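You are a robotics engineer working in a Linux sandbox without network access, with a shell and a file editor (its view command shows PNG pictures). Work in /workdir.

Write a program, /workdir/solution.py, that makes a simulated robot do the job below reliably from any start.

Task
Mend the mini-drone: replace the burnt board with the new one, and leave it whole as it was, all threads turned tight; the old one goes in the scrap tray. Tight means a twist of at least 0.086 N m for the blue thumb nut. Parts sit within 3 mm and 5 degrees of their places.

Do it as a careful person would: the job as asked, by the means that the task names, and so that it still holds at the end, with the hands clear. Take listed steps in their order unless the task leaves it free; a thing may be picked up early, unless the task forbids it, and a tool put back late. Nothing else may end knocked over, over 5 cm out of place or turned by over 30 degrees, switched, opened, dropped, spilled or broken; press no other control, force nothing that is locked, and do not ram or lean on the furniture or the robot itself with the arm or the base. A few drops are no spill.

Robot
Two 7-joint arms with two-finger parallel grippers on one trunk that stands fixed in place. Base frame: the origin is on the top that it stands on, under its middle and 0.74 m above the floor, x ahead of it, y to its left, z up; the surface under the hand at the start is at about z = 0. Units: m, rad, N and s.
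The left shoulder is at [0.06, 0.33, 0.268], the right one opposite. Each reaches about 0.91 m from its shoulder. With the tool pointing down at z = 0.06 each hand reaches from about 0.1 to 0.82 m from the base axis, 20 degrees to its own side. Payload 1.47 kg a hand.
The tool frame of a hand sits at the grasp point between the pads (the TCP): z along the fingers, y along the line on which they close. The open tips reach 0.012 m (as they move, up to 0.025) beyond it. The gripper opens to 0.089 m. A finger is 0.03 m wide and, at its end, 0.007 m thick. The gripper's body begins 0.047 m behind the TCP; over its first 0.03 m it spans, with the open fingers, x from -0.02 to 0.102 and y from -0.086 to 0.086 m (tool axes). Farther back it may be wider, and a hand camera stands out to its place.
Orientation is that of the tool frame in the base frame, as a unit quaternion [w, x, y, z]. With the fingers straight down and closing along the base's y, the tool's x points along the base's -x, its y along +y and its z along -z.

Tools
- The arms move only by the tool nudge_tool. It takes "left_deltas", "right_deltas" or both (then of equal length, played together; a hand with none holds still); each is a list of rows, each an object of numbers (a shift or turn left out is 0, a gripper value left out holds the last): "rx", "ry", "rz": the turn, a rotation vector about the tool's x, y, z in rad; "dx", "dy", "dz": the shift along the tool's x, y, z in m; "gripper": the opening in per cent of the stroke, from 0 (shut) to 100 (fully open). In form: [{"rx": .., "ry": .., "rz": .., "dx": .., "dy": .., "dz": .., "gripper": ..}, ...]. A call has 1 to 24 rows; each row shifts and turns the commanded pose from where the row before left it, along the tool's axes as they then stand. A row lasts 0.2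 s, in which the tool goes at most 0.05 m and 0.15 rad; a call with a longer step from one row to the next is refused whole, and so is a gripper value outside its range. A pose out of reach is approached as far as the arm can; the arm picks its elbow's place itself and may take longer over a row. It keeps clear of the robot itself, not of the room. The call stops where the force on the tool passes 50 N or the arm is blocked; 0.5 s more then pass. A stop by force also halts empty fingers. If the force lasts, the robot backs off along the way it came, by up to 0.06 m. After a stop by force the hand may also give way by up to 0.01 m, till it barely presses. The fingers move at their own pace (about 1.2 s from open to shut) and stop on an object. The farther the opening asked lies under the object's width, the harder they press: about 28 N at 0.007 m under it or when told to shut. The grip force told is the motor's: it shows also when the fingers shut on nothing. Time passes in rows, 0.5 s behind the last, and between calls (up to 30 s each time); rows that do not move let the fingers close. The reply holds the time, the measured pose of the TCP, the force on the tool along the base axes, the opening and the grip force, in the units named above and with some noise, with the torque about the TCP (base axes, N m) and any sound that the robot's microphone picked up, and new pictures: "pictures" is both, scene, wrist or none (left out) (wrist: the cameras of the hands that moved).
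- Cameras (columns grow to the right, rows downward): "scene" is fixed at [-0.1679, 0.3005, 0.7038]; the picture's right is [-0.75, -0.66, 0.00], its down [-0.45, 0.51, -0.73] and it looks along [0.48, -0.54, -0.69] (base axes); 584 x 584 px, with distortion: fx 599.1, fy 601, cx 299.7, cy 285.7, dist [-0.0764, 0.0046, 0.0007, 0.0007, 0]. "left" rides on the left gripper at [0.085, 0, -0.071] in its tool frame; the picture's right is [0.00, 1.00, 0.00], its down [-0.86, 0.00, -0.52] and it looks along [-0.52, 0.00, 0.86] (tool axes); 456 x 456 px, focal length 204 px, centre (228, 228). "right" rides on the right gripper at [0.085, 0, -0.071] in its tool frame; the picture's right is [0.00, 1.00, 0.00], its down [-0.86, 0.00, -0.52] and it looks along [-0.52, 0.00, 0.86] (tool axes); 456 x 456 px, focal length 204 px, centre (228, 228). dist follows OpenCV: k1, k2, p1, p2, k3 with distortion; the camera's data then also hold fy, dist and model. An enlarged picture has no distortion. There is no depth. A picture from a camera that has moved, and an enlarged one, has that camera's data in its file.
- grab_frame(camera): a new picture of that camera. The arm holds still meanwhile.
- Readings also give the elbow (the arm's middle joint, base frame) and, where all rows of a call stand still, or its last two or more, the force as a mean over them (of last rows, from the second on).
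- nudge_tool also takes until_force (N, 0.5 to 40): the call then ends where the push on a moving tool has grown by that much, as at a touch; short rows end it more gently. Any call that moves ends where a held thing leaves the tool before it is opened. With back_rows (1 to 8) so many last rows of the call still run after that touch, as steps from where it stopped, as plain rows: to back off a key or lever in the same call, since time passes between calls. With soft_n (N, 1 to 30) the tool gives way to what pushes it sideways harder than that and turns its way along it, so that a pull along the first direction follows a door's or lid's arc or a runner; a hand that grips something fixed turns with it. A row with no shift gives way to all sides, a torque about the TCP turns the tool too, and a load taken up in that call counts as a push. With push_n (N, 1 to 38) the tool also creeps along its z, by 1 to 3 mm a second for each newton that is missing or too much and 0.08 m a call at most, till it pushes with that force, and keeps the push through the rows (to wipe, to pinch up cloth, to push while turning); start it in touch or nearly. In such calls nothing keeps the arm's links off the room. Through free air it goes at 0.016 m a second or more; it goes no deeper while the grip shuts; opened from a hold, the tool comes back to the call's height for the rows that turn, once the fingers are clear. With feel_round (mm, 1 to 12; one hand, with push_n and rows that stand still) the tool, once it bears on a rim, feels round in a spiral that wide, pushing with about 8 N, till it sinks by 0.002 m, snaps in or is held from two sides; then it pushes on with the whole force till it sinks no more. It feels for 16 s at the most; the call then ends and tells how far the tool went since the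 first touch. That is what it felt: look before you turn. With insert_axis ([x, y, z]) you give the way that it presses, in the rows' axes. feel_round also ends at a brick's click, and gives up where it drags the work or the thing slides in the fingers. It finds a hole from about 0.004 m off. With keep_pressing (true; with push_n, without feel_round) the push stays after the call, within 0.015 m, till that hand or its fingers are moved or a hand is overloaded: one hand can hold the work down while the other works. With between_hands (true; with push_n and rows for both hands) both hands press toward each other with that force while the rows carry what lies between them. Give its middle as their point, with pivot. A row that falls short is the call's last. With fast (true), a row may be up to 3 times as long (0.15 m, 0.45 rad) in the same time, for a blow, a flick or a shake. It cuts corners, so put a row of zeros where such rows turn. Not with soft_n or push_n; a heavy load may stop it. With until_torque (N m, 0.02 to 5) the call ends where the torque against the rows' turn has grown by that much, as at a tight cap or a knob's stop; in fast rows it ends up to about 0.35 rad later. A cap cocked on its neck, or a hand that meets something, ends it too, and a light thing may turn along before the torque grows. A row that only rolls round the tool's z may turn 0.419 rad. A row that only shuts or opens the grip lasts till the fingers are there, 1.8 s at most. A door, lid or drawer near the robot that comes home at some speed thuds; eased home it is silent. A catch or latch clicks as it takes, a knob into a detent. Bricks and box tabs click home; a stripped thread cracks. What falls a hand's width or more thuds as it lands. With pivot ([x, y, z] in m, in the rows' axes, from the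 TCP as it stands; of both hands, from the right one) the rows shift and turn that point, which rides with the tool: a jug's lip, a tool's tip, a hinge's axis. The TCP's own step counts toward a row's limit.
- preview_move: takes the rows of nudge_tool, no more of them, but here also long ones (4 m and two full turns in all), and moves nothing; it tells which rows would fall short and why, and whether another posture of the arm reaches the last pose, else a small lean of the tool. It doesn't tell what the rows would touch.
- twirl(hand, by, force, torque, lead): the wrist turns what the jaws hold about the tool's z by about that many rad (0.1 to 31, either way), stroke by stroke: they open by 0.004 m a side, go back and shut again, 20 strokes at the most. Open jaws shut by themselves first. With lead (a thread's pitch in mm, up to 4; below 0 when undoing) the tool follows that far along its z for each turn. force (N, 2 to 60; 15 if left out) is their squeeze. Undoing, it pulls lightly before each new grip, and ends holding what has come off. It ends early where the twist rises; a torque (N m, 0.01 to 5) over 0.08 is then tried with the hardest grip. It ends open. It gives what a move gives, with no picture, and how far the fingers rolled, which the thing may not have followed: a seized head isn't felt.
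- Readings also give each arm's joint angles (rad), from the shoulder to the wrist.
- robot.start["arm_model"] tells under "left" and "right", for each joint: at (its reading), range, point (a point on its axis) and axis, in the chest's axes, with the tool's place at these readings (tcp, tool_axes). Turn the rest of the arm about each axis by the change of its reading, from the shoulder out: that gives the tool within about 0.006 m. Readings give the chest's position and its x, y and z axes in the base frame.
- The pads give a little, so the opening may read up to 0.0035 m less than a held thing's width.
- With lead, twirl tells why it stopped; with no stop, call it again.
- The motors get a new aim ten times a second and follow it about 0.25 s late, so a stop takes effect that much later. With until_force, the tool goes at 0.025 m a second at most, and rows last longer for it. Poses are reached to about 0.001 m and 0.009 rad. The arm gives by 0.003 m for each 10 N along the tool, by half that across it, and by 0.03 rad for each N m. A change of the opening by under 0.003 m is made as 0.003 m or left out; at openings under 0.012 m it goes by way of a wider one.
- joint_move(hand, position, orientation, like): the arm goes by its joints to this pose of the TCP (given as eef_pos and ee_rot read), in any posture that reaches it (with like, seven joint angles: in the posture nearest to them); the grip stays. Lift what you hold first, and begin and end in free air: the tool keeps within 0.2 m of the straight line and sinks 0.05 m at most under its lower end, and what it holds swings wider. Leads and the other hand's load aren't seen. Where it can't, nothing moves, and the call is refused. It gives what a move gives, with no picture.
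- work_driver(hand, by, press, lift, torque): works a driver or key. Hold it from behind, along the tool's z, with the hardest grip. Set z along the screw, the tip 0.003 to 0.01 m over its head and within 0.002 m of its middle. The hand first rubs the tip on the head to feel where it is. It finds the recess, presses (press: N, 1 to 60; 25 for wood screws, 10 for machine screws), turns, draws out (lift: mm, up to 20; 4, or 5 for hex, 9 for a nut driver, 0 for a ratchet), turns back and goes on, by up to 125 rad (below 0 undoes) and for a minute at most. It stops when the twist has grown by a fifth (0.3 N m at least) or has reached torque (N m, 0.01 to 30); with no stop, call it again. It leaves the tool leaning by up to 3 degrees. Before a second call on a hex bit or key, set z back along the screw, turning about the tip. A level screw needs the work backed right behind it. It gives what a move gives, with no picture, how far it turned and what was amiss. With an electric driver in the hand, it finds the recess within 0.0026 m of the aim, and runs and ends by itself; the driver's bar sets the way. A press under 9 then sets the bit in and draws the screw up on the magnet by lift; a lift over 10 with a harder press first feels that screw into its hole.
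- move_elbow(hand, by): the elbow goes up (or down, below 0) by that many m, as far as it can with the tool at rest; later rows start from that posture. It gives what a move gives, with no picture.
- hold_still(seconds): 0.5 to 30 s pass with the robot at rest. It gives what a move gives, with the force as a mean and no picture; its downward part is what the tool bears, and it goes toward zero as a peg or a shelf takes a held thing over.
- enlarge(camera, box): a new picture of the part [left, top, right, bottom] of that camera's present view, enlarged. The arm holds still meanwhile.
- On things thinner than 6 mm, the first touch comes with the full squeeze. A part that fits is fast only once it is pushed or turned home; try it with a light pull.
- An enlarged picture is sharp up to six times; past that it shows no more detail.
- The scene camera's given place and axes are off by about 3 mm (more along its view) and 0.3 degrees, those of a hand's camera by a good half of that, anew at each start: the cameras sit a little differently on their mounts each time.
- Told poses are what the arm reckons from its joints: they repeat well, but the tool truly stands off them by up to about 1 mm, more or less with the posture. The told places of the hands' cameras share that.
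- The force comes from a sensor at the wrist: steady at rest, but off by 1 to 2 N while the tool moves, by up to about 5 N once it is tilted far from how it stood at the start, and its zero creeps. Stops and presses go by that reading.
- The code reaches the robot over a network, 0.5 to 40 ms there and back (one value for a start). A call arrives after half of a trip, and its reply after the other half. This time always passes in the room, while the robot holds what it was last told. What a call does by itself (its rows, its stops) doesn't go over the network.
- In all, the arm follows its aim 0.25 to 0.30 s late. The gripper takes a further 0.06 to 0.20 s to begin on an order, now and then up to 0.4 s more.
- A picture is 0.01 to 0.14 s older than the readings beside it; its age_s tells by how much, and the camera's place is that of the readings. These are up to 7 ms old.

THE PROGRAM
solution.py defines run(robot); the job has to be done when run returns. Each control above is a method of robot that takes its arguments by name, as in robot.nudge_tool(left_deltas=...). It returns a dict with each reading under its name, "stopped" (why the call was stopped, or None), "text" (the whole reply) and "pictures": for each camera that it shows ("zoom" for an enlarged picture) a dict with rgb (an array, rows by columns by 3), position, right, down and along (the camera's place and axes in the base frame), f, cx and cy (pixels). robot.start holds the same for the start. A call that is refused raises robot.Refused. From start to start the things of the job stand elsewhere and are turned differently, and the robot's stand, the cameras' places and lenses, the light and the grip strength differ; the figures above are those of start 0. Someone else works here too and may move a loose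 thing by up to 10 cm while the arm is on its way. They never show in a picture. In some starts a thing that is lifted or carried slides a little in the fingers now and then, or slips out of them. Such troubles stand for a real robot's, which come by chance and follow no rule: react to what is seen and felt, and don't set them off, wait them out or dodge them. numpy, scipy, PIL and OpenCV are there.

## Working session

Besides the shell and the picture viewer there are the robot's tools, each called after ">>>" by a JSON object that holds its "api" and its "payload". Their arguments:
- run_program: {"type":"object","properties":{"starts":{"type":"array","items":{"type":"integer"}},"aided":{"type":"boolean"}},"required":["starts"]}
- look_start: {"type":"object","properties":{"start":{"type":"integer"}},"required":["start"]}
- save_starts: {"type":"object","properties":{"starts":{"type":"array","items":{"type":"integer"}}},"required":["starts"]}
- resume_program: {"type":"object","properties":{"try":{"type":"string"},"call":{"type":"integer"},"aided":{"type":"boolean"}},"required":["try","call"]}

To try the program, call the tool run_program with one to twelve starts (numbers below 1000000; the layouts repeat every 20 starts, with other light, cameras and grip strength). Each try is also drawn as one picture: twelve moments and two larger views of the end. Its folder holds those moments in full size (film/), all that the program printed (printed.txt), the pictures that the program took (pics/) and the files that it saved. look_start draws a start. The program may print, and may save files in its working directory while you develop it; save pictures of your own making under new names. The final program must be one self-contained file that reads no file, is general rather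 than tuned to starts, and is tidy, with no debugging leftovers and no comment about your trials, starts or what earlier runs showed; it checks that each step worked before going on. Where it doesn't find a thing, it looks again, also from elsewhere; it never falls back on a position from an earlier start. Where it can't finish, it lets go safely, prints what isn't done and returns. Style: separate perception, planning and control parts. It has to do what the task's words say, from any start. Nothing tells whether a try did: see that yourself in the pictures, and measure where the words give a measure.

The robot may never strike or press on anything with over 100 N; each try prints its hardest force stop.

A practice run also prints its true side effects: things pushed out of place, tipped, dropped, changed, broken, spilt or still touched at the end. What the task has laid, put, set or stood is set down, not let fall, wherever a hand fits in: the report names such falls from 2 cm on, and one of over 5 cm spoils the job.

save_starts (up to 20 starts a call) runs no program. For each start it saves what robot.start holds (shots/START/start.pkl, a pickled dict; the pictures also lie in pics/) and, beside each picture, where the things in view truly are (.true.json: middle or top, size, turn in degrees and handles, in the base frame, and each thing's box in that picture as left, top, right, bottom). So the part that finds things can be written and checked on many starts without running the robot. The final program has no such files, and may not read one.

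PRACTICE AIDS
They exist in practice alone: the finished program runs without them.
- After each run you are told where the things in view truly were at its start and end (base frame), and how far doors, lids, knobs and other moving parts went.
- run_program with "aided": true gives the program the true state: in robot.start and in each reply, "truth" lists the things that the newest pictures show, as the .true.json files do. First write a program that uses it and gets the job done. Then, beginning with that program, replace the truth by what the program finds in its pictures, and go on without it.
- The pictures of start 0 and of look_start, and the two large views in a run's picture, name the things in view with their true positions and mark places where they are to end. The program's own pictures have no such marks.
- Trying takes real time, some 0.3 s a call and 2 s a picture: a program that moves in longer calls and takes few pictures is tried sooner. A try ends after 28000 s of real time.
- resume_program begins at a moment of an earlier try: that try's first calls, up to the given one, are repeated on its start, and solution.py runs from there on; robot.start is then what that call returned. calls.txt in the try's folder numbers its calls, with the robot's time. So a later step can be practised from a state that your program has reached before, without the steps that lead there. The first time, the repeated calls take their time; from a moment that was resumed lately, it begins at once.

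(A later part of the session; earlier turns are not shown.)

```bash
cd /workdir; cat src/30_table.py
```

```text
# ======================================================================================
# Perception: the table from above
# ======================================================================================

class Grid:
    """Square cells on a level plane; columns run along the base's x and rows along its y."""

    def __init__(self, x0, x1, y0, y1, grain):
        self.corner, self.grain = np.array([x0, y0]), grain
        self.x, self.y = np.meshgrid(np.arange(x0, x1, grain), np.arange(y0, y1, grain))

    def place(self, cell):
        return self.corner + np.asarray(cell) * self.grain

    def read(self, layer, points):
        cells = np.round((np.asarray(points)[..., :2] - self.corner) / self.grain).astype(int)
        return layer[cells[..., 1].clip(0, layer.shape[0] - 1), cells[..., 0].clip(0, layer.shape[1] - 1)]

    def near(self, point, radius):
        return np.hypot(self.x - point[0], self.y - point[1]) < radius

    def under(self, frame, half_x, half_y):
        along, dx, dy = heading(yaw_of(frame)), self.x - frame[0, 3], self.y - frame[1, 3]
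        return (np.abs(dx * along[0] + dy * along[1]) < half_x) & (np.abs(dy * along[0] - dx * along[1]) < half_y)

    def brush(self, width):
        return cv2.getStructuringElement(cv2.MORPH_ELLIPSE, (2 * round(width / self.grain / 2) + 1,) * 2)

    def depth_in(self, mask):
        return cv2.distanceTransform(mask.astype(np.uint8), cv2.DIST_L2, 5) * self.grain

    def flatten(self, view, z):
        """The picture laid onto the plane at height z, and the cells that it shows."""
        pixels = view.project(np.stack([self.x, self.y, np.full_like(self.x, z)], -1)).astype(np.float32)
        shrink = self.grain / view.grain_at(np.array([self.x.mean(), self.y.mean(), z]))
        rgb = cv2.GaussianBlur(view.rgb, (0, 0), 0.4 * shrink) if shrink > 1.5 else view.rgb
        rgb = cv2.remap(rgb, pixels[..., 0], pixels[..., 1], cv2.INTER_LINEAR, borderMode=cv2.BORDER_REPLICATE)
        return rgb, view.shows(pixels)


TABLE = Grid(0.0, 0.58, -0.50, 0.28, 1.5 * MM)


def patch(point, half, grain=0.6 * MM):
    return Grid(point[0] - half, point[0] + half, point[1] - half, point[1] + half, grain)


def coloured(rgb, name):
    red, green, blue = np.moveaxis(rgb + 3, -1, 0)
    if name == "teal":
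        return (green > 1.7 * red) & (blue > 0.75 * green) & (blue < 1.3 * green) & (green > 30)
    if name == "blue":
        glaring = (blue > 235) & (blue > 1.3 * red) & (blue > 1.05 * green)
        return (blue > 1.45 * green) & (blue > 2 * red) & (blue > 45) | glaring
    if name == "red":
        return (red > 1.9 * green) & (blue < 1.25 * green) & (red > 40)
    if name == "pink":
        return (red > 1.25 * green) & (red < 2.1 * green) & (blue > 1.03 * green) & (green > 45)
    return (red > 1.5 * green) & (green > 1.25 * blue) & (red > 28)         # scorched brown


def blobs(grid, view, z, colour, least, most, gaps=0.005):
    """Patches of that colour and area on the plane z, as level poses with x along their length."""
    rgb, shown = grid.flatten(view, z)
    mask = (coloured(cv2.GaussianBlur(rgb, (0, 0), 0.7), colour) & shown).astype(np.uint8)
    mask = cv2.morphologyEx(mask, cv2.MORPH_CLOSE, grid.brush(gaps))
    found = []
    for outline in cv2.findContours(mask, cv2.RETR_EXTERNAL, cv2.CHAIN_APPROX_NONE)[0]:
        area = (cv2.contourArea(cv2.convexHull(outline)) + len(outline) / 2) * grid.grain ** 2
        if least < area < most:
            middle, (wide, high), angle = cv2.minAreaRect(outline)
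            score = 1 - abs(np.log(area / np.sqrt(least * most))) / np.log(most / least)
            found.append((score, level([*grid.place(middle), z], np.radians(angle + 90 * (high > wide)))))
    return sorted(found, key=lambda item: -item[0])


def peaks(grid, z, scores, yaws, count, apart):
    """The best of the scores, no nearer to each other than apart, as (score, level pose)."""
    found = []
    for _ in range(count):
        row, column = np.unravel_index(np.argmax(scores), scores.shape)
        place = grid.place((column, row))
        found.append((scores[row, column], level([*place, z], yaws[row, column])))
        scores = np.where(grid.near(place, apart), -1, scores)
    return found


def busy_spots(grid, view, z, size, where, count):
    """Places of that size on the plane z that are full of detail amid plain surroundings, whatever their colour."""
    rgb, shown = grid.flatten(view, z)
    light = np.log(rgb.mean(-1) + 15)
    detail = np.abs(cv2.GaussianBlur(light, (0, 0), 0.7) - cv2.GaussianBlur(light, (0, 0), 2.5))
    spot, whole = (grid.brush(times * size).astype(np.float32) for times in (1.1, 2.2))
    ring = whole - np.pad(spot, (len(whole) - len(spot)) // 2)
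    inside, around = (cv2.filter2D(detail, -1, mask / mask.sum()) for mask in (spot, ring))
    scores = np.where(shown & where, (inside - around) / (inside + around + 0.05), -1)
    return peaks(grid, z, scores, np.zeros(scores.shape), count, 0.7 * size)


def likenesses(grid, view, z, model, where, step, count, full_turn=2 * np.pi):
    """The places on the plane z that look most like the model's painting, with their scores."""
    rgb, shown = grid.flatten(view, z)
    best, best_yaw = np.full(shown.shape, -1.0), np.zeros(shown.shape)
    for yaw in np.arange(0, full_turn - 1e-6, step):
        painting, mask = model.picture(yaw, grid.grain)
        mean = (painting * mask[..., None]).sum((0, 1)) / mask.sum()
        pattern = (painting - mean) * mask[..., None]
        agree = sum(cv2.filter2D(rgb[..., c], -1, pattern[..., c]) for c in range(3))
        spread = cv2.filter2D((rgb ** 2).sum(-1), -1, mask) - (cv2.filter2D(rgb, -1, mask) ** 2).sum(-1) / mask.sum()
        score = agree / np.sqrt((pattern ** 2).sum() * (np.maximum(spread, 0) + 150 * mask.sum()))
        best_yaw[score > best] = yaw
        best = np.maximum(best, score)
    return peaks(grid, z, np.where(shown & where, best, -1), best_yaw, count, 0.6 * model.size[0])


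def sightings(grid, view, model, z, where=True):
    """Where a part that stands at height z may be, best first, as (score, pose)."""
    coarse = grid.grain > 1 * MM
    if model is CANOPY:
        found = blobs(grid, view, z + 0.01, "teal", 0.0022, 0.0075)
    elif model is NUT:
        found = blobs(grid, view, z + 0.007, "blue", 0.00009, 0.0006, gaps=0.003)
    elif model is DRONE:
        found = likenesses(grid, view, z + 0.028, model, where, np.radians(7.5), 2, np.pi)
    elif model is BOARD:
        found = likenesses(grid, view, z + 0.007, model, where, np.radians(15 if coarse else 10), 4 if coarse else 2)
        if coarse:
            found += busy_spots(grid, view, z + 0.005, model.size[0], where, 6)
    else:
        found = likenesses(grid, view, z, model, where, np.radians(6), 1)
    where = np.broadcast_to(where, grid.x.shape)
    return [(score, level([*frame[:2, 3], z], yaw_of(frame))) for score, frame in found
            if score > 0.3 and grid.read(where, frame[:2, 3])]


def leaning_boards(view, centre):
    """The likeliest poses of a board that leans on something near that place."""
    found = []
    for lean, toward in itertools.product((0.35, 0.7), np.arange(8) * np.pi / 4):
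        slope = pose(centre, turn(lean * heading(toward)))
        found += [(score, slope @ frame) for score, frame in sightings(patch((0, 0), 0.05), view.seen_from(slope), BOARD, 0.0)]
    yield from (frame for _, frame in sorted(found, key=lambda item: -item[0])[:4])


def agreed(per_view, gap=0.02):
    """Sightings of several views merged; those that several views share come first."""
    merged = []
    for score, frame in sorted(sum(per_view, []), key=lambda item: -item[0]):
        same = [item for item in merged if flat_gap(item[1][:2, 3], frame[:2, 3]) < gap]
        if same:
            same[0][0] += score
        else:
            merged.append([score, frame])
    return sorted(merged, key=lambda item: -item[0])


def regions_with(mask, seeds):
    """The connected regions of the mask that hold any of the seed cells."""
    labels = cv2.connectedComponents(mask.astype(np.uint8))[1]
    return mask & np.isin(labels, labels[seeds & mask])


def bare_table(views, drone):
    """The cells that show plain table in every view that has them; blank paper farther off is left out."""
    seen, taken = np.zeros((2,) + TABLE.x.shape, bool)
    for view in views:
        rgb, shown = TABLE.flatten(view, 0.0)
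        rgb = cv2.GaussianBlur(rgb, (0, 0), 0.8) + 5
        light = rgb.mean(-1)
        tint = rgb / light[..., None]
        middle = shown & (TABLE.x < 0.4)
        if middle.sum() < 1000:
            continue
        stained = np.abs(tint - np.median(tint[middle], axis=0)).max(-1) > 0.11
        dark = light < 0.45 * np.median(light[middle])
        marked = np.abs(light / cv2.GaussianBlur(light, (0, 0), 2.5) - 1) > 0.055
        seen |= shown
        taken |= shown & (stained | dark | marked)
    taken = cv2.morphologyEx(taken.astype(np.uint8), cv2.MORPH_CLOSE, TABLE.brush(0.02))
    count, labels, stats, _ = cv2.connectedComponentsWithStats(taken)
    specks = stats[:, cv2.CC_STAT_AREA] * TABLE.grain ** 2 < 3e-5
    plain = (seen & ((taken == 0) | specks[labels])).astype(np.uint8)
    plain[[0, -1]] = plain[:, [0, -1]] = 0
    return regions_with(cv2.morphologyEx(plain, cv2.MORPH_OPEN, TABLE.brush(0.02)) > 0, TABLE.x < drone[0, 3] + 0.1)


def scorched_area(view, board):
    """Square metres of brown burn marks on a board."""
    grid = patch(board[:2, 3], 0.02, 0.3 * MM)
    rgb, shown = grid.flatten(view, board[2, 3] + 0.007)
    brown = coloured(cv2.GaussianBlur(rgb, (0, 0), 1.0), "brown") & shown & grid.under(board, 0.013, 0.015)
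    return cv2.morphologyEx(brown.astype(np.uint8), cv2.MORPH_OPEN, grid.brush(1.2 * MM)).sum() * grid.grain ** 2


def on_plane(view, frame, z):
    """The pose moved along the line of sight to the height z."""
    sight = view.eye - frame[:3, 3]
    return shifted(frame, sight * (z - frame[2, 3]) / sight[2])


def fit_in_depth(views, model, start, slack):
    """Fit a part whose height and tilt are open, from starts along the first camera's line of sight."""
    tilts = [(0, 0)] + [(0.2 * x, 0.2 * y) for x, y in rectangle(-1, 1, -1, 1) if slack is FREE]
    best = start, 0.0
    for (about_x, about_y), rise in itertools.product(tilts, (0, 0.006, -0.006)):
        guess = on_plane(views[0], start, start[2, 3] + rise) @ pose(axes=turn([about_x, about_y, 0]))
        best = max(best, fit(views, model, guess, slack), key=lambda item: item[1])
        if not 0.12 < best[1] < 0.72:
            break
    frame, share = best
    return (frame, share) if tilt_of(frame) > 0.05 else (level(frame[:3, 3], yaw_of(frame)), share)


def fit_loose_nut(views, start, grounds):
    """Fit a nut that may stand, be upside down, lean or lie on its side, at one of the heights in grounds."""
    def worth(found):
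        frame, share = found
        underside = carry(frame, half)[2] - (NUT.size[2] if abs(frame[2, 2]) > 0.9 else NUT.size[0]) / 2
        return share + 0.015 * frame[2, 2] - 25 * min(np.abs(grounds - underside).min(), 0.004)

    half = NUT.size * [0, 0, 0.5]
    stances = [([0, 0, 0], LYING), ([np.pi, 0, 0], LYING)]
    stances += [(lean * heading(k * np.pi / 4), FREE) for lean in (np.pi / 4, np.pi / 2) for k in range(8)]
    return max((fit(views, NUT, start @ pose(half, turn(lean)) @ pose(-half), slack) for lean, slack in stances), key=worth)


def recognise(views, part, guess, slack, grounds=None):
    """The part's pose in close pictures of the place where it was guessed to be, or None.

    A part that lies loose may be at any of the heights in grounds.
    """
    model, planes = part.model, [guess[2, 3]]
    for z in () if grounds is None else grounds:
        planes += [z] * int(np.abs(np.subtract(planes, z)).min() > 0.006)
    best = None, 0.55
    for centre in (on_plane(views[0], guess, z)[:3, 3] for z in planes if views):
        reach = 0.02 if model is NUT and grounds is None else 0.035 + 0.6 * model.size[0]
        seen = agreed([sightings(patch(centre, reach), view, model, centre[2]) for view in views[:2]], gap=0.003)
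        starts = [start for _, start in sorted(seen, key=lambda item: flat_gap(item[1][:2, 3], centre) - 0.1 * item[0])]
        leaning = leaning_boards(views[0], centre) if model is BOARD and grounds is not None else ()
        for start in itertools.chain(starts, [level(centre, yaw_of(guess))], leaning):
            if model is CANOPY:
                start = start if np.cos(yaw_of(start) - yaw_of(guess)) > 0 else start @ HALF_TURN
                start = fit(views[:1], CANOPY_SHELL, start, AT_HEIGHT, reach=6 * MM)[0]
            if model is NUT and grounds is not None:
                frame, share = fit_loose_nut(views, start, grounds)
            else:
                frame, share = fit_in_depth(views, model, fit(views[:1], model, start, AT_HEIGHT)[0], slack)
            if share > best[1] and (part.burnt is None or part.burnt == (scorched_area(views[0], frame) > 2e-5)):
                best = frame, share
                break
        if best[1] > 0.7:
            break
    return best[0]


def mount_from(views, frames, z):
    """The true place of a part at height z, and the shift of the camera, from where views at several yaws saw it."""
    yaws = [turn([0, 0, yaw_of(view.told)]) for view in views]
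    terms = np.vstack([np.c_[np.eye(2), -yaw[:2, :2]] for yaw in yaws])
    x, y, across, along = np.linalg.lstsq(terms, np.ravel([frame[:2, 3] for frame in frames]), rcond=None)[0]
    up = z - np.mean([frame[2, 3] for frame in frames])
    return np.array([x, y, z]), np.r_[views[0].told[:3, :3].T @ yaws[0] @ [across, along, up], 0, 0, 0]
```

```bash
cd /workdir; cat src/40_plan.py
```

```text
# ======================================================================================
# Planning
# ======================================================================================

MAST = np.array([0.0, 0.0])
LEFT_SHOULDER = np.array([0.06, 0.33])
RIGHT_SHOULDER = np.array([0.06, -0.33])
OPEN_AIR = np.array([0.32, 0.0])        # well clear of all three
CRUISE = 0.135            # height of the TCP at which hand and load pass over the work
REACH = 0.69              # from the shoulder, with the fingers pointing down
STROKE = 0.089
FINGER_HALF_WIDTH, FINGER_THICKNESS = 0.015, 0.007
STEADYING_GAP, STEADYING_LEAN = 0.04, 0.65      # of the right hand while it holds the drone down
MOST_PITCH = 1.1          # with the camera up, before the wrist comes too near the table
WRIST_SWEEP = 2.6         # to either side, in screwing strokes
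CAMERA_BACK = box([0.102], (-0.03, 0.03), (-0.08, -0.047))
HAND_BODY = np.vstack([box(np.linspace(-0.02, 0.035, 3), np.linspace(-0.075, 0.075, 7), [-0.047]),
                       box(np.linspace(0.055, 0.102, 3), np.linspace(-0.03, 0.03, 3), [-0.047]),
                       *[np.c_[disc(0, 0, 0.05, 8), np.full(8, z)] for z in (-0.08, -0.13, -0.18, -0.23)]])
WRIST_CAP = box((-0.05, 0, 0.05), (-0.05, 0, 0.05), [-0.09])


def tip_reach(opening):
    """How far the fingertips reach beyond the TCP."""
    return np.interp(opening, [0, 0.016, 0.034, 0.045, 0.06, 0.089], [0.0243, 0.0251, 0.0246, 0.0235, 0.0209, 0.0123])


def easy_yaw(place):
    """The yaw of the tool at which the wrist's last joint stands in the middle of its range."""
    return np.pi + np.arctan2(place[1] - LEFT_SHOULDER[1], place[0] - LEFT_SHOULDER[0])


def wrist_angle(frame):
    return wrap(tool_yaw(frame) - easy_yaw(frame[:3, 3]))


def rows_along(poses, stride=0.03, swing=0.145):
    """The rows that take the tool through the poses without winding the wrist past its ends."""
    rows = []
    for start, end in zip(poses, poses[1:]):
        yaws = [easy_yaw(frame[:3, 3]) + wrist_angle(frame) for frame in (start, end)]
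        leans = [turn([0, 0, -yaw]) @ frame[:3, :3] for yaw, frame in zip(yaws, (start, end))]
        lean, way = turn_vector(leans[0].T @ leans[1]), end[:3, 3] - start[:3, 3]
        count = int(max(np.linalg.norm(way) / stride, (abs(yaws[1] - yaws[0]) + np.linalg.norm(lean)) / swing)) + 1
        steps = [pose(start[:3, 3] + s * way, turn([0, 0, np.interp(s, [0, 1], yaws)]) @ leans[0] @ turn(s * lean))
                 for s in np.linspace(0, 1, count + 1)]
        for step in (inverse(a) @ b for a, b in zip(steps, steps[1:])):
            rows.append(dict(zip(("dx", "dy", "dz", "rx", "ry", "rz"), map(float, (*step[:3, 3], *turn_vector(step))))))
    return rows


def route(start, goal):
    """Poses from start to goal: up, across where the hand is free to turn, and down."""
    def way_out(frame):
        above = raised(frame, max(0.0, CRUISE - frame[2, 3]))
        clear = above.copy()
        for column in (MAST, RIGHT_SHOULDER):
            clear[:2, 3] = column + (clear[:2, 3] - column) * max(1.0, 0.19 / flat_gap(clear[:2, 3], column))
        return [frame, above, clear]

    turning = np.linalg.norm(turn_vector(inverse(start) @ goal))
    if flat_gap(start[:2, 3], goal[:2, 3]) < 0.07 and turning < 0.35:
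        top = max(start[2, 3], goal[2, 3])
        poses = [start, raised(start, top - start[2, 3]), raised(goal, top - goal[2, 3]), goal]
    else:
        poses = way_out(start) + way_out(goal)[::-1]
    return [start] + [a for a, b in zip(poses[1:], poses) if not np.allclose(a, b, atol=1e-3) and a is not goal] + [goal]


class Layout:
    """What a survey shows of the table: the tray, the pad, bare cells, and how high the rest may stand."""

    def __init__(self, views, drone):
        self.tray = self.pad = None
        self.renew(views)
        self.bare = bare_table(views, drone)
        known = TABLE.under(drone, 0.115, 0.115)
        for frame, half in ((self.pad, 0.057), (self.tray, 0.065)):
            if frame is not None:
                known |= TABLE.under(frame, half, half)
        bulky = cv2.morphologyEx((~self.bare & ~known).astype(np.uint8), cv2.MORPH_OPEN, TABLE.brush(0.065)) > 0
        far_edge = (TABLE.x > TABLE.x.max() - 0.01) & (np.abs(TABLE.y - drone[1, 3]) < 0.1)
        leaflet = np.cumsum(regions_with(bulky, far_edge) & (TABLE.x > drone[0, 3]), axis=1) > 0
        self.bare &= ~leaflet
        self.depth = TABLE.depth_in(bulky | leaflet)
        slope = np.maximum(self.depth, np.cumsum(leaflet, axis=1) * TABLE.grain)      # the leaflet rises from its foot
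        self.bulk = (bulky | leaflet) * np.clip(0.035 + 1.3 * slope, np.where(leaflet & (TABLE.y < 0.1), 0, 0.09), 0.27)
        self.furnish(drone, [])

    def renew(self, views):
        trays = agreed([blobs(TABLE, view, 0.012, "red", 0.006, 0.02) for view in views])
        pads = agreed([blobs(TABLE, view, PAD_HEIGHT, "pink", 0.004, 0.011) for view in views])
        self.tray = trays[0][1] if trays else self.tray
        self.pad = pads[0][1] if pads else self.pad

    def furnish(self, drone, parts):
        """Work out the heights, and the room on the bare table, with the drone and these parts in their places."""
        blocks = [(TABLE.near(duct, DUCT_RADIUS + 0.003), DUCT_HEIGHT) for duct in carry(drone, DUCTS)]
        blocks.append((TABLE.under(drone, 0.046, 0.024), PLATE_Z))
        blocks += [(TABLE.near(stud, 0.005), PLATE_Z + STUD_HEIGHT) for stud in carry(drone, STUDS)]
        for part in parts:
            size = np.full(3, part.width) if part.toppled else part.model.size
            blocks.append((TABLE.under(level(part.middle, yaw_of(part.pose)), *size[:2] / 2), part.middle[2] + size[2] / 2))
        if self.pad is not None:
            blocks.append((TABLE.under(self.pad, 0.045, 0.045), PAD_HEIGHT))
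        if self.tray is not None:
            whole = TABLE.under(self.tray, 0.053, 0.053)
            blocks += [(whole, TRAY_FLOOR), (whole & ~TABLE.under(self.tray, 0.044, 0.044), TRAY.size[2])]
        self.things = np.max([cells * height for cells, height in blocks], axis=0)
        self.heights = np.maximum(self.things, self.bulk)
        self.free = self.bare & ~TABLE.near(drone[:2, 3], 0.11) & (TABLE.depth_in(self.things == 0) > 0.008)
        return self

    def grounds_near(self, point, radius):
        """The heights of what a thing may lie on there."""
        return np.unique(np.r_[0.0, self.things[TABLE.near(point, radius)]].round(3))

    def settled(self, frame):
        """The pose of a part that lies flat, set onto the table, the pad or the tray's floor if it is about that high."""
        grounds = self.grounds_near(frame[:2, 3], 0.01)
        drop = min(frame[2, 3] - grounds[grounds < 0.01], key=abs)
        return raised(frame, -drop) if tilt_of(frame) < 0.01 and abs(drop) < 0.004 else frame

    def crowding(self, points):
        """How deep, in metres, these points of an arm may dip into what stands around."""
        dips = np.maximum(TABLE.read(self.heights, points) + 0.01 - points[:, 2], 0)
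        return float(dips.sum() / 30 + dips.max() / 6)


def wrist_underside(frame):
    """Points under the left arm's wrist, which stands off the tool's axis toward the shoulder."""
    axis = frame[:3, 2]
    offset = np.cross(axis, np.cross(heading(easy_yaw(frame[:3, 3])), axis))
    return frame[:3, 3] - 0.247 * axis + 0.076 * offset / np.linalg.norm(offset) + WRIST_CAP


def awkwardness(frame, layout):
    """A cost for a pose of the tool: crowding, nearness to the robot's columns, an arm or a wrist near its ends."""
    body = carry(frame, HAND_BODY)
    crowding = layout.crowding(body) + 3 * layout.crowding(wrist_underside(frame))
    columns = sum(max(0.0, room - np.linalg.norm(body[:, :2] - column, axis=1).min())
                  for column, room in ((MAST, 0.1), (RIGHT_SHOULDER, 0.125)))
    wrist = abs(wrist_angle(frame))
    stretch = max(0.0, flat_gap(carry(frame, [0, 0, -0.25]), LEFT_SHOULDER) - REACH)
    return 150 * crowding + 25 * columns + 30 * stretch + 0.05 * wrist + 20 * max(0.0, wrist - 2.7)


def by_cost(options):
    """The options of these (cost, option) pairs, cheapest first, without those that would surely hit something."""
    return [option for cost, option in sorted(options, key=lambda item: item[0]) if cost < 8]


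def lookouts(point, yaw, layout):
    """Pairs of tool poses whose camera looks down on the point from two sides, best first."""
    options = []
    for swing, (cost, leads) in itertools.product(np.arange(-3, 5) * np.pi / 4,
                                                  ((0, (0.06, 0)), (0.6, (0, -0.055)), (1.2, (-0.05, -0.1)))):
        pair = [tool_pose(point + lead * heading(yaw + swing) + [0, 0, 0.11], yaw + swing) for lead in leads]
        options.append((cost + 0.15 * abs(swing) + max(awkwardness(frame, layout) for frame in pair), pair))
    return by_cost(options)


def fingertips(part):
    """Points on the ends of the fingers, from shut on the part to open around it."""
    sides = np.outer([1, -1], np.linspace(part.width / 2, part.opening / 2 + FINGER_THICKNESS, 3)).ravel()
    return box(np.linspace(-FINGER_HALF_WIDTH, FINGER_HALF_WIDTH, 7), sides, [tip_reach(part.width)])


def footing(part, grip):
    """The table's pose in the tool frame when the load stands on it; a toppled nut is tipped up as far as it can be."""
    if part.model is not NUT or grip[2, 2] < -0.8:
        return grip
    axes = (FINGERS_DOWN @ turn([0, min(np.arccos(-grip[2, 2]), MOST_PITCH), 0])).T
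    middle = carry(grip, [0, 0, part.model.size[2] / 2])
    return pose(middle - axes[:, 2] * max(part.width / 2, ((middle - fingertips(part)) @ axes[:, 2]).max()), axes)


def parking_poses(part, foot, yaw, layout, near, shunned):
    """Tool poses that stand the held part on bare table where it can be taken again, best first.

    They keep away from the (place, radius) pairs in shunned.
    """
    half_x, half_y, _ = part.model.size / 2
    retakes = [plain_grasp(part, np.eye(4), quarter) for quarter in (0, 2)]
    footprint = np.vstack([box(np.linspace(-half_x, half_x, 9), np.linspace(-half_y, half_y, 5), [0]),
                           carry(inverse(foot), fingertips(part)), carry(retakes[0], fingertips(part))])
    free = np.all([layout.free] + [~TABLE.near(*circle) for circle in shunned], axis=0)
    usable = (free & (TABLE.y > -0.4) & TABLE.near(LEFT_SHOULDER, REACH) & ~TABLE.near(LEFT_SHOULDER, 0.24)
              & ~TABLE.near(MAST, 0.14) & ~TABLE.near(RIGHT_SHOULDER, 0.18))[::7, ::7]
    spots = np.c_[TABLE.x[::7, ::7][usable], TABLE.y[::7, ::7][usable], np.zeros(usable.sum())]
    room, options = TABLE.depth_in(free), []
    for swing in np.arange(-5, 7) * np.pi / 6:
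        stand = level([0, 0, 0], yaw + swing - tool_yaw(inverse(foot)))
        margins = TABLE.read(room, spots[:, None] + carry(stand, footprint)).min(1)
        for spot, margin in zip(spots[margins > 0.004], margins[margins > 0.004]):
            tool = shifted(stand @ inverse(foot), spot)
            cost = 0.1 * abs(swing) + 4 * flat_gap(spot, near) + 50 * max(0.0, 0.015 - margin)
            cost += 8 * max(0.0, 0.2 - flat_gap(spot, MAST)) + 3 * max(0.0, flat_gap(spot, LEFT_SHOULDER) - 0.55)
            again = min(awkwardness(shifted(stand @ retake, spot), layout) for retake in retakes)
            options.append((cost + 3 * max(awkwardness(tool, layout), again), tool))
    return by_cost(options)


def tray_poses(tray, grip, layout):
    """Tool poses that lay the held board on the tray's floor, the fingers clear of its rim."""
    options = []
    for quarter, along, across, pitch in itertools.product(range(4), (0, 0.02, -0.02), (0, 0.01, -0.01), (0, 0.25, -0.25)):
        square = level([*tray[:2, 3], TRAY_FLOOR], yaw_of(tray) + quarter * np.pi / 2)
        tool = square @ pose([along, across, 0.017 * abs(pitch)], turn([0, pitch, 0])) @ inverse(grip)
        options.append((10 * abs(along) + 30 * abs(across) + 3 * abs(pitch) + awkwardness(tool, layout), tool))
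    return by_cost(options)


def steadying_poses(drone, layout, used):
    """Poses of the right tool with both fingertips on a duct's rim, leaning away from the nuts.

    Those on the right arm's side of the drone, and away from the poses used before, come first.
    """
    studs = carry(drone, STUDS)
    chord = np.sqrt(DUCT_RADIUS ** 2 - (STEADYING_GAP / 2 + FINGER_THICKNESS / 2) ** 2)
    options = []
    for duct, toward in itertools.product(carry(drone, DUCTS), np.radians(np.arange(-130, 41, 10))):
        axes = turn([0, 0, toward + np.pi]) @ turn([0, -STEADYING_LEAN, 0]) @ FINGERS_DOWN
        touch = np.array([*duct[:2], DUCT_HEIGHT]) + chord * heading(toward)
        tool = pose(touch - axes @ [FINGER_HALF_WIDTH, 0, tip_reach(STEADYING_GAP)], axes)
        wrist = carry(tool, [0, 0, -0.25])
        near_nuts = 0.1 - ((touch - studs) @ heading(toward)).min()
        folded = max(0.0, 0.29 - flat_gap(wrist, RIGHT_SHOULDER)) + max(0.0, RIGHT_SHOULDER[1] - 0.05 - wrist[1])
        cost = 300 * layout.crowding(carry(tool, HAND_BODY)) + 30 * near_nuts + 20 * (folded + max(0.0, touch[1] - drone[1, 3]))
        options.append((cost + sum(flat_gap(tool[:2, 3], old[:2, 3]) < 0.03 for old in used), tool))
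    return by_cost(options)


def plain_grasp(part, frame, quarter=0):
    """The tool square over the part, its fingertips a little above the part's underside."""
    return frame @ tool_pose([0, 0, part.tip_height + tip_reach(part.width)], quarter * np.pi / 2)


def mounted_grasps(part, layout):
    """Tool poses that take a part off the drone, best first."""
    tools = [plain_grasp(part, part.pose, quarter) for quarter in (part.quarters if part.model is NUT else (0, 2))]
    return by_cost([(awkwardness(tool, layout), tool) for tool in tools])


def screwing_grasp(nut, wrist):
    return plain_grasp(nut, level(nut.pose[:3, 3], easy_yaw(nut.pose[:3, 3]) + wrist))


def free_sweep(nut, other):
    """The widest range of wrist angles round a nut in which the camera passes clear of the other tool's wrist."""
    def clear(wrist):
        corners = carry(inverse(other) @ screwing_grasp(nut, wrist), CAMERA_BACK)
        corners[:, 2] = np.maximum(corners[:, 2] + 0.077, 0)
        return np.linalg.norm(corners, axis=1).min() > 0.058

    runs = [list(run) for free, run in itertools.groupby(np.linspace(-WRIST_SWEEP, WRIST_SWEEP, 53), clear) if free]
    widest = max(runs, key=len)
    return widest[0], widest[-1]


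def bite(part, tool, frame):
    """How much of the part's two sides the fingers would hold."""
    half, top = part.model.size[1] / 2, part.model.size[2]
    rim = carry(inverse(tool) @ frame, box(np.linspace(-half, half, 9), np.linspace(-half, half, 9), [top]))
    sides = [rim[(sign * rim[:, 1] > 0.6 * half) & (np.abs(rim[:, 0]) < FINGER_HALF_WIDTH)] for sign in (1, -1)]
    return min(np.clip(tip_reach(part.width) - side[:, 2], 0, top).mean() if len(side) else 0.0 for side in sides)


def off_the_ground(tool, part, layout):
    """The tool drawn back till its fingertips are clear of all that lies under them."""
    points = carry(tool, fingertips(part))
    return tool @ pose([0, 0, max(0.0, (TABLE.read(layout.things, points) + 0.0015 - points[:, 2]).max()) / tool[2, 2]])


def grasps(part, layout):
    """Tool poses that take a loose part, best first. Where there is little room it is taken off its middle."""
    frame, tip = part.pose, tip_reach(part.width)
    upright = level(frame[:3, 3], yaw_of(frame))
    tilt = turn_vector(frame[:3, :3] @ upright[:3, :3].T)
    offsets = {NUT: (0.01, -0.01), CANOPY: (0.024, -0.024)}.get(part.model, ())
    stances = [(0, pitch) for pitch in (0, 0.3, -0.3, 0.5, -0.5)] + [(along, 0) for along in offsets]
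    options = []
    for quarter, follow, (along, pitch) in itertools.product(part.quarters, (1, 0.5, 0) if tilt_of(frame) else (1,), stances):
        axes = turn(follow * tilt) @ plain_grasp(part, upright, quarter)[:3, :3] @ turn([0, pitch, 0])
        tool = off_the_ground(pose(carry(frame, [0, 0, part.tip_height]) + axes @ [along, 0, -tip], axes), part, layout)
        cost = 1.5 * (part.model is BOARD and quarter % 2) + 2 * abs(pitch) + 70 * abs(along) + 0.3 * (1 - follow)
        options.append((cost + 600 * max(0.0, 0.0055 - bite(part, tool, frame)) + awkwardness(tool, layout), tool))
    return by_cost(options)


def righting_grasps(nut, layout):
    """Tool poses that take a toppled nut by the corner of the fingers that will be lowest, best first.

    It comes up in one go if its top faces the camera; any other hold only moves it on.
    """
    top = nut.pose[:3, 2]
    on_side = top[2] > -0.7
    options = []
    for swing, along in itertools.product((0, 0.3, -0.3, np.pi) if on_side else np.arange(24) * np.pi / 12, (0.007, 0.011)):
        tool = tool_pose(nut.middle + [0, 0, tip_reach(nut.width) - 0.006], np.arctan2(-top[1], -top[0]) + swing)
        clear = off_the_ground(tool @ pose([along, 0, 0]), nut, layout)
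        options.append((on_side * abs(swing) + 50 * along + 600 * (clear - tool)[2, 3] + awkwardness(clear, layout), clear))
    return by_cost(options)


def held_as(part, tool):
    """The part's pose in the tool frame once the jaws have centred and squared it."""
    grip = inverse(tool) @ part.pose
    axis = grip[:3, np.argmax(np.abs(grip[1, :2]))]
    if part.model is NUT:
        axis = np.cross(grip[:3, 2], np.cross([0, 1, 0], grip[:3, 2]))
        side = axis / np.linalg.norm(axis)
        grip[:3, :2] = np.c_[np.cross(side, grip[:3, 2]), side]
        axis = side
    middle = carry(grip, [0, 0, part.model.size[2] / 2]) * [1, 0, 1]
    axes = turn(np.cross(axis, [0, np.sign(axis[1]), 0])) @ grip[:3, :3]
    return pose(middle - axes[:, 2] * part.model.size[2] / 2, axes)
```

```bash
cd /workdir; cat src/50_control.py src/60_bench.py
```

```text
# ======================================================================================
# Control
# ======================================================================================

GIVE = 0.0003             # metres that the arm yields along the tool for each newton
ROLL_ROW = 0.41           # the longest row that only rolls
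SETTLE = [{}] * 4         # rows in which the arm comes to rest


def quaternion(frame):
    x, y, z, w = map(float, Rotation.from_matrix(frame[:3, :3]).as_quat())
    return [w, x, y, z]


def jaws(opening):
    return {"gripper": float(np.clip(100 * opening / STROKE, 0, 100))}


def rolls(angle, most=ROLL_ROW):
    count = int(abs(angle) / most) + 1
    return [{"rz": float(angle / count)}] * count


def after(frame, rows):
    """The pose that the rows lead to."""
    for row in rows:
        frame = frame @ pose([row.get(key, 0) for key in ("dx", "dy", "dz")], turn([row.get(key, 0) for key in ("rx", "ry", "rz")]))
    return frame


class Helper:
    """The right arm. It keeps out of the way, except while it holds the drone down."""

    RESTS = ((pose([0.298, -0.33, 0.87], turn([0, 1.8, 0]) @ turn([0, 0, np.pi])), [0, -0.7, 0, 1.3, 0, 1.2, 0]),
             (tool_pose([0.36, -0.36, 0.58], -0.5), [0, -0.2, 0, 1.2, 0, 2.2, -2.7]))
    AT_WORK = [0.1, -0.3, 0, 2.5, 0.5, 1.3, 0.7]
    HOVER = 0.12

    def __init__(self, robot):
        self.robot = robot
        self.tool = None                    # its pose on the drone, while it is at work there
        self.height = 0.0                   # over that pose
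        self.used = []                      # the poses in which it has held the drone so far
        self.stowed = False

    def swing(self, frame, joints):
        """Move by the joints; tells whether the arm could."""
        try:
            self.robot.joint_move(hand="right", position=frame[:3, 3].tolist(), orientation=quaternion(frame), like=joints)
        except self.robot.Refused:
            return False
        return True

    def sink(self, by, stride, first=(), **options):
        """Go straight down, or up; gives why the move was stopped, if it was."""
        count = int(abs(by) / stride) + 1
        row = dict(zip(("dx", "dy", "dz"), (-self.tool[2, :3] * by / count).tolist()))
        reply = self.robot.nudge_tool(right_deltas=[*first, *[row] * count], **options)
        self.height = reply["right_eef_pos"][2] - self.tool[2, 3]
        return reply["stopped"]

    def hold_down(self, poses):
        """Press on the drone, at the first of the poses that the arm can take."""
        self.stowed = False
        self.tool = next((tool for tool in poses if self.swing(raised(tool, self.HOVER), self.AT_WORK)), None)
        if self.tool is None:
            raise Setback("the right hand can't reach the drone")
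        self.used.append(self.tool)
        self.sink(self.HOVER - 0.025, 0.02, first=[jaws(STEADYING_GAP)], until_force=8)
        if not self.sink(self.height + 0.006, 0.0015, until_force=3) or abs(self.height) > 0.005:
            raise Setback("the right hand didn't meet the drone's rim")
        reply = self.robot.nudge_tool(right_deltas=[{}] * 6, push_n=10, keep_pressing=True,
                                      insert_axis=(-self.tool[2, :3]).tolist())
        if reply["right_eef_pos"][2] < self.tool[2, 3] - 0.006:
            raise Setback("the right hand slid off the drone's rim")

    def stow(self):
        """Lift the hand off, and point the arm upward, clear of the left arm's ways."""
        if self.tool is not None:
            self.sink(self.height - self.HOVER, 0.02)
            self.tool = None
        self.stowed = self.stowed or any(self.swing(frame, joints) for frame, joints in self.RESTS)
        if not self.stowed:
            raise Trouble("the right arm can't be moved out of the way")


class Hand:
    """The left arm, its gripper and its camera.

    The joints move in coarse steps, so the measured pose scatters round the commanded one,
    from which all rows start. Both are kept: pose and aim.
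    """

    JOINT_END = 2.85                        # of the wrist's last joint
    USUAL = [0.9, 0.1, 0, 1.8, 0, 1.3, 0]   # the joints with the fingers pointing down in the open air

    def __init__(self, robot):
        self.robot = robot
        self.mount = np.zeros(6)
        self.load = None                    # the part that it holds,
        self.grip = None                    # that part's pose in the tool frame,
        self.grip_seen = None               # and that pose as the camera last saw it
        self.rest()
        self.aim = self.pose
        self.lens = View(robot.grab_frame(camera="left")["pictures"]["left"])
        self.lens_place = inverse(self.pose) @ self.lens.told

    def note(self, reply):
        w, x, y, z = reply["left_ee_rot"]
        self.pose = pose(reply["left_eef_pos"], Rotation.from_quat([x, y, z, w]).as_matrix())
        self.width = reply["left_grip_width"]
        self.joint = reply["left_joint angles"][6]
        self.force = np.array(reply.get("left_mean force", reply["left_ft_force"]), float)
        return reply

    def play(self, rows, **options):
        """Run the rows; gives why they were stopped, if they were."""
        for first in range(0, len(rows), 24):
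            reply = self.note(self.robot.nudge_tool(left_deltas=rows[first:first + 24], **options))
            stopped = reply["stopped"]
            self.aim = self.pose if stopped or "out of reach" in reply["text"] else after(self.aim, rows[first:first + 24])
            if self.load and (self.width < self.load.width - 0.005 or "left the tool" in (stopped or "")):
                part, self.load = self.load, None
                part.state, part.pose = ASTRAY, level([*self.pose[:2, 3], 0], yaw_of(self.pose @ self.grip))
                raise Setback(f"the {part.name} slipped out of the fingers")
            if stopped:
                return stopped
        return None

    def rest(self):
        self.note(self.robot.hold_still(seconds=0.5))

    def rows_in_reach(self, rows):
        """How many of the rows the arm can follow."""
        short = re.search(r"fall short: rows? (\d+)", self.robot.preview_move(left_deltas=rows)["text"])
        return int(short.group(1)) - 1 if short else len(rows)

    def can_reach(self, *poses):
        rows = rows_along(route(self.aim, poses[0]) + list(poses[1:]), stride=0.2, swing=0.7)
        return len(rows) <= 24 and self.rows_in_reach(rows) == len(rows)

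    def go(self, goal, within=0.004):
        """Move through free air."""
        poses = route(self.aim, goal)
        for _ in range(2):
            stopped = self.play(rows_along(poses, stride=0.025 if self.load else 0.035) + SETTLE)
            miss = inverse(self.aim) @ self.pose
            gap = np.linalg.norm(miss[:3, 3]) + 0.05 * np.linalg.norm(turn_vector(miss))
            trust = 0.25 if gap < 0.002 else 1.0
            self.aim = self.aim @ pose(trust * miss[:3, 3], turn(trust * turn_vector(miss)))
            short = np.linalg.norm(self.aim[:3, 3] - goal[:3, 3])
            if stopped or short > 0.04:
                break
            if short < (0.001 if within < 0.01 else within):
                return
            poses = [self.aim, goal]
        if stopped or short > within:
            raise Setback(f"the arm didn't get through: {stopped or 'out of reach'}")

    def shift(self, by, stride=0.02):
        self.play(rows_along([self.aim, shifted(self.aim, by)], stride) + [{}])

    def rise(self, height):
        """Go up to that height; from under the other arm's shoulder, out first."""
        for _ in range(3):
            self.shift([0, 0, max(0.0, height - self.pose[2, 3])], stride=0.012)
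            if self.pose[2, 3] > height - 0.005:
                return
            outward = OPEN_AIR - self.pose[:2, 3]
            self.feel(0.04 * heading(np.arctan2(outward[1], outward[0])), force=6, stride=0.005)

    def feel(self, by, force=3.0, stride=0.0015):
        """Move slowly by that much, or till something is touched; tells which."""
        start, along = self.aim, np.divide(by, np.linalg.norm(by))
        if not self.play(rows_along([start, shifted(start, by)], stride), until_force=force):
            return False
        self.aim = shifted(start, along * ((self.pose - start)[:3, 3] @ along))
        return True

    def open(self, opening):
        self.load = None
        if abs(self.width - opening) > 0.002:
            self.play([jaws(opening)])

    def shut_on(self, part):
        """Close the fingers; tells whether they hold something of the part's width."""
        self.play([jaws(0)])
        return -0.004 < self.width - part.width < 0.0025

    def take(self, part, grip):
        part.state, self.load, self.grip, self.grip_seen = HELD, part, grip, None

    def pull(self):
        """Lift what is gripped a little and set it back; gives the upward force on the tool while it was up."""
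        self.play([{"dz": -0.002}] * 2 + SETTLE)
        self.rest()
        force = self.force[2]
        self.play([{"dz": 0.002}] * 2)
        return force

    def twirl(self, torque):
        """Turn forward with the hardest grip; tells whether the twist rose to that torque."""
        reply = self.note(self.robot.twirl(hand="left", by=1.0, force=60, torque=torque, lead=PITCH / MM))
        self.aim = self.pose
        return "rose" in reply["text"]

    def meets(self, torque):
        """Roll forward slowly; tells whether what is gripped resists with that twist."""
        return "torque" in (self.play(rolls(0.6, 0.03), until_torque=torque) or "")

    def roll_room(self, low, high):
        """The part of that range of wrist angles through which the tool can roll from here."""
        back, forth = (min(0.24 * max(0, self.rows_in_reach([{"rz": sign * 0.24}] * 24) - 1), self.JOINT_END + sign * self.joint)
                       for sign in (-1, 1))
        return max(low, wrist_angle(self.aim) - forth), min(high, wrist_angle(self.aim) + back)

    def roll_to(self, wrist, opening):
        """Open the fingers and roll the tool to that wrist angle, which falls as the tool rolls forward."""
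        self.play([jaws(opening)] + rolls(wrist_angle(self.aim) - wrist))

    def raise_elbow(self):
        """Undo the sinking of the elbow that long rolls bring about."""
        self.note(self.robot.move_elbow(hand="left", by=0.2))

    def unwind(self):
        """Go back to the usual posture, in the open air above all that stands on the table."""
        place = [*OPEN_AIR, 0.33]
        self.play(rows_along([self.aim, raised(self.aim, max(0.0, 0.2 - self.aim[2, 3])), pose(place, self.aim[:3, :3])]))
        if self.pose[2, 3] > 0.3:
            self.note(self.robot.joint_move(hand="left", position=place, like=self.USUAL,
                                            orientation=quaternion(tool_pose(place, easy_yaw(place)))))
            self.aim = self.pose

    def hidden(self, with_load):
        """Boxes around the fingers and the load, which the camera can't see through."""
        inner, tip = self.width / 2 - 0.0007, tip_reach(self.width)
        boxes = [box((-0.016, 0.016), (side * inner, side * (inner + spread)), heights)
                 for side in (1, -1) for spread, heights in ((0.012, (-0.02, tip)), (0.045, (-0.05, -0.01)))]
        boxes.append(box((-0.02, 0.035), (-0.09, 0.09), (-0.07, -0.045)))
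        if self.load and with_load:
            x, y, z = self.load.model.size + 0.002
            boxes.append(carry(self.grip, box((-x / 2, x / 2), (-y / 2, y / 2), (0, z))))
        return [carry(self.pose, corners) for corners in boxes]

    def view_of(self, picture, past_load=True):
        view = View(picture, self.mount)
        self.pose = view.told @ inverse(self.lens_place)
        view.hide(self.hidden(past_load))
        return view

    def look_around(self):
        return self.view_of(self.robot.grab_frame(camera="left")["pictures"]["left"])

    def look_at(self, point, field, past_load=True):
        """An enlarged picture that shows about field metres around the point."""
        local = carry(inverse(self.pose @ self.lens_place), point)
        side = self.lens.rgb.shape[0]
        size = int(np.clip(self.lens.focal[0] * field / local[2], side / 6, side))
        left, top = np.clip(self.lens.centre + self.lens.focal * local[:2] / local[2] - size / 2, 0, side - size).astype(int).tolist()
        picture = self.robot.enlarge(camera="left", box=[left, top, left + size, top + size])["pictures"]["zoom"]
        return self.view_of(picture, past_load)



# ======================================================================================
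# Tracking
# ======================================================================================

SURVEYS = ((([0.30, -0.05, 0.33], 0.5 * np.pi), ([0.33, -0.08, 0.33], np.pi)),
           (([0.20, 0.05, 0.24], 0.75 * np.pi), ([0.40, 0.05, 0.30], 0.5 * np.pi), ([0.34, -0.25, 0.28], 1.25 * np.pi)))


class Bench:
    """Keeps track of the things on the table, by looking at them with the hand camera."""

    def __init__(self, hand):
        self.hand = hand
        self.drone, self.layout = None, None
        self.nuts = [Part(f"{name} nut", NUT, 0.0024, 0.010, 0.008, seat=stud + [0, 0, CANOPY.size[2]])
                     for name, stud in zip(("first", "second"), STUDS)]
        self.canopy = Part("canopy", CANOPY, 0.006, 0.013, STUD_HEIGHT)
        self.old_board = Part("burnt board", BOARD, 0.0018, 0.012, burnt=True)
        self.new_board = Part("new board", BOARD, 0.0018, 0.012, 0.014, burnt=False, state=ASIDE)
        self.plate = Part("drone", PLATE)
        self.parts = [self.canopy, self.old_board, self.new_board, self.plate, *self.nuts]

    def others(self, part=None):
        """The parts whose places are known, but for that one."""
        return [other for other in self.parts if other not in (part, self.plate)
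                and other.state not in (HELD, ASTRAY) and other.pose is not None]

    def around(self, part=None):
        """The layout as it is now, without that part."""
        return self.layout.furnish(self.drone, self.others(part))

    def survey(self, stations=SURVEYS[0]):
        """Wide pictures from above: they give the layout and the drone's rough place."""
        views = []
        self.hand.open(STROKE)
        for place, yaw in stations:
            self.hand.go(tool_pose(place, yaw))
            views.append(self.hand.look_around())
        where = ~TABLE.near(MAST, 0.12) & ~TABLE.near(RIGHT_SHOULDER, 0.13)
        if self.drone is not None:
            where &= TABLE.near(self.drone[:2, 3], 0.15)
        found = agreed([sightings(TABLE, view, DRONE, 0.0, where) for view in views])
        if not found:
            raise Setback("the drone isn't in view")
        place, yaw = found[0][1][:3, 3], yaw_of(found[0][1])
        before = np.pi if self.drone is None else yaw_of(self.drone)
        self.put_drone(level(place, before + wrap(4 * (yaw - before)) / 4))      # the ducts look alike each quarter turn
        if self.layout is None:
            self.layout = Layout(views, self.drone)
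        elif stations is SURVEYS[0] or self.layout.tray is None:
            self.layout.renew(views)
        return views

    def put_drone(self, frame):
        """Note the drone's place. Its frame keeps pointing the way it did."""
        yaw = yaw_of(frame)
        if np.cos(yaw - (np.pi if self.drone is None else yaw_of(self.drone))) < 0:
            yaw += np.pi
        self.drone = level([*frame[:2, 3], PLATE_Z], yaw)
        for part in self.parts:
            if part.mounted:
                part.pose = raised(self.drone @ part.seat, part.rise)

    def guesses(self, part):
        """Places to look for a part: where it was last seen, then, with the hand free, what surveys show."""
        yaw = 0.0 if part.pose is None else yaw_of(part.pose)
        if part.pose is not None:
            yield level(part.middle - part.model.size * [0, 0, 0.5], yaw)
        for stations in () if self.hand.load else SURVEYS:
            views = self.survey(stations)
            if part.mounted:
                yield part.pose
            else:
                yield from (level(place, yaw) for place in self.candidates(views, part))

    def candidates(self, views, part):
        """The likeliest places of a loose part in wide pictures: on the table or, if it has fallen, on the drone."""
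        middle = self.drone[:2, 3]
        found = agreed([sightings(TABLE, view, part.model, 0.002, self.layout.depth < 0.02) for view in views])
        found = [(score * (0.4 if flat_gap(frame[:2, 3], middle) < 0.1 else 1), frame) for score, frame in found
                 if part.state == ASTRAY or not TABLE.read(TABLE.under(self.drone, 0.085, 0.085), frame[:2, 3])]
        if part.state == ASTRAY:
            grid = patch(middle, 0.16, TABLE.grain)
            found += agreed([sightings(grid, view, part.model, PLATE_Z, grid.near(middle, 0.12)) for view in views])
        known = [other.pose[:2, 3] for other in self.others(part) if other.model in (part.model, NUT)]
        return by_cost([(-score, frame[:3, 3]) for score, frame in found if flat_gap(frame[:2, 3], MAST) > 0.05
                        and all(flat_gap(frame[:2, 3], place) > 0.015 for place in known)])[:4]

    def look_down(self, point, field, yaw=None):
        """Close pictures from above: from two places, or with a load in the hand from one."""
        pairs = lookouts(point, tool_yaw(self.hand.pose) if yaw is None else yaw, self.layout)
        for pair in pairs[:12]:
            stops = pair[:1] if self.hand.load else pair
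            if self.hand.can_reach(*stops):
                views = []
                for stop in stops:
                    self.hand.go(stop, within=0.03)
                    views.append(self.hand.look_at(point, field))
                return views
        return []

    def find(self, part, yaw=None):
        """Measure a part's pose, searching for it if it has gone. Gives the pictures."""
        for guess in self.guesses(part):
            field = 0.13 if part.mounted else part.model.size[0] + (0.07 if part.state == ASTRAY else 0.05)
            views = self.look_down(guess[:3, 3] + part.model.size * [0, 0, 0.5], field, yaw)
            if part.mounted:
                frame = recognise(views, part, guess, LYING)
            else:
                frame = recognise(views, part, guess, FREE, self.around(part).grounds_near(guess[:2, 3], 0.03))
            if frame is not None and not any(other.model is part.model and flat_gap(frame[:2, 3], other.pose[:2, 3]) < 0.008
                                             and not part.mounted for other in self.others(part)):
                part.pose = frame if part.mounted else self.layout.settled(frame)
                return views
        raise Setback(f"the {part.name} isn't in view")

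    def find_drone(self, yaw=None):
        """Measure the drone's pose by the uppermost part on its plate. Gives the pictures."""
        top = next(part for part in self.parts if part.mounted)
        views = self.find(top, yaw)
        frame = top.pose
        if self.hand.mount.any():
            frame = fit(views, top.model, level([*frame[:2, 3], PLATE_Z], yaw_of(frame)), AT_HEIGHT)[0]
        if top is not self.canopy and top is not self.new_board:
            top.seat = self.new_board.seat = np.eye(4) if np.cos(yaw_of(frame) - yaw_of(self.drone)) > 0 else HALF_TURN
        self.put_drone(frame)
        return views

    def find_tray(self):
        """Measure the tray's pose."""
        rough = self.layout.tray
        views = self.look_down(rough[:3, 3] + [0, 0, 0.02], 0.16) if rough is not None else []
        if views:
            tray, share = fit(views, TRAY, level([*rough[:2, 3], 0], yaw_of(rough)), AT_HEIGHT, reach=8 * MM)
            if share > 0.35:
                return tray
        raise Setback("the scrap tray isn't in view")

    def in_tray(self, part):
        """Whether the part is seen to lie inside the tray."""
        self.find(part)
        return np.all(np.abs(inverse(self.find_tray()) @ part.pose)[:3, 3] < [0.04, 0.04, 0.014])

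    def calibrate(self):
        """Correct the hand camera's mount from pictures of the canopy all round."""
        hand, canopy = self.hand, self.canopy
        views = self.find_drone()
        middle = carry(canopy.pose, [0, 0, 0.02])
        for swing in (0.5, 0, -0.5):
            stop = tool_pose(middle + [0, 0, 0.075], easy_yaw(middle) + swing * np.pi)
            hand.go(stop)
            views.append(hand.look_at(middle, 0.11))
        frames = [recognise([view], canopy, canopy.pose, LYING) for view in views]
        if any(frame is None for frame in frames):
            raise Setback("the canopy isn't in every picture")
        place, mount = mount_from(views, frames, PLATE_Z)
        views[0].correct(mount)
        frame, _ = fit(views, CANOPY, level(place, yaw_of(frames[0])), AT_HEIGHT, with_mount=True)
        if np.mean([support([view], CANOPY, frame) for view in views]) < 0.7:
            raise Setback("the pictures of the canopy don't agree")
        hand.mount = views[0].mount
        self.put_drone(frame)

    def confirm(self, part):
        """One more picture of a part, from just above it; gives how it has to be moved to fit that picture."""
        view = self.hand.look_at(carry(part.pose, [0, 0, 0.006]), part.model.size[0] + 0.03)
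        frame, share = fit([view], part.model, part.pose, AT_HEIGHT * [1, 1, 1, 1, 1, 1e-3 if part.model is NUT else 1])
        if share < 0.5:
            raise Setback(f"the {part.name} isn't where it was")
        change, part.pose = frame @ inverse(part.pose), frame
        return change

    def check_grip(self):
        """See whether the load has slid in the fingers since the last look; gives by how much."""
        hand, model = self.hand, self.hand.load.model
        grip = hand.grip if hand.grip_seen is None else hand.grip_seen
        view = hand.look_at(carry(hand.pose @ grip, [0, 0, 0.006]), model.size[0] + 0.03, past_load=False)
        guess = hand.pose @ grip
        fits = [fit([view], model, hand.pose @ shifted(grip, [0, 0, sunk]), IN_JAWS, 4 * MM, hand.pose[:3, :3])
                for sunk in (0, 0.004, 0.008)]
        frame, share = max(fits, key=lambda found: found[1] + 0.05 * (found is fits[0]))
        if share < (0.35 if model is NUT else 0.45):
            return np.inf
        corners = box(*[(-0.5, 0.5)] * 2, [0.5]) * model.size * (0.1 if model is NUT else 1)
        slid = np.abs(view.project(carry(frame, corners)) - view.project(carry(guess, corners))).mean(0).max()
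        slid *= view.grain_at(frame[:3, 3]) * (hand.grip_seen is not None)
        if slid > 0.4 * MM:
            hand.grip = inverse(hand.pose) @ frame @ inverse(hand.grip_seen) @ hand.grip
        if slid > 0.4 * MM or hand.grip_seen is None:
            hand.grip_seen = inverse(hand.pose) @ frame
        return slid

    def seat_error(self, part):
        """How a part that was put on stands against its place: sideways, in height and in angle."""
        seat = self.drone @ part.seat
        views = self.look_down(carry(seat, [0, 0, part.model.size[2] / 2]), 0.11 if part is self.canopy else 0.09)
        frame = recognise(views, part, part.pose, LYING if part.model is NUT else FREE)
        if frame is None:
            return np.inf, np.inf, np.inf
        part.pose = frame
        if part.model is NUT:
            base, share = fit(views, CANOPY, self.drone, LYING)
            seat = base @ part.seat if share > 0.4 else seat
        error = inverse(seat) @ frame
        return np.hypot(*error[:2, 3]), error[2, 3], 0.0 if part.model is NUT else np.linalg.norm(turn_vector(error))
```

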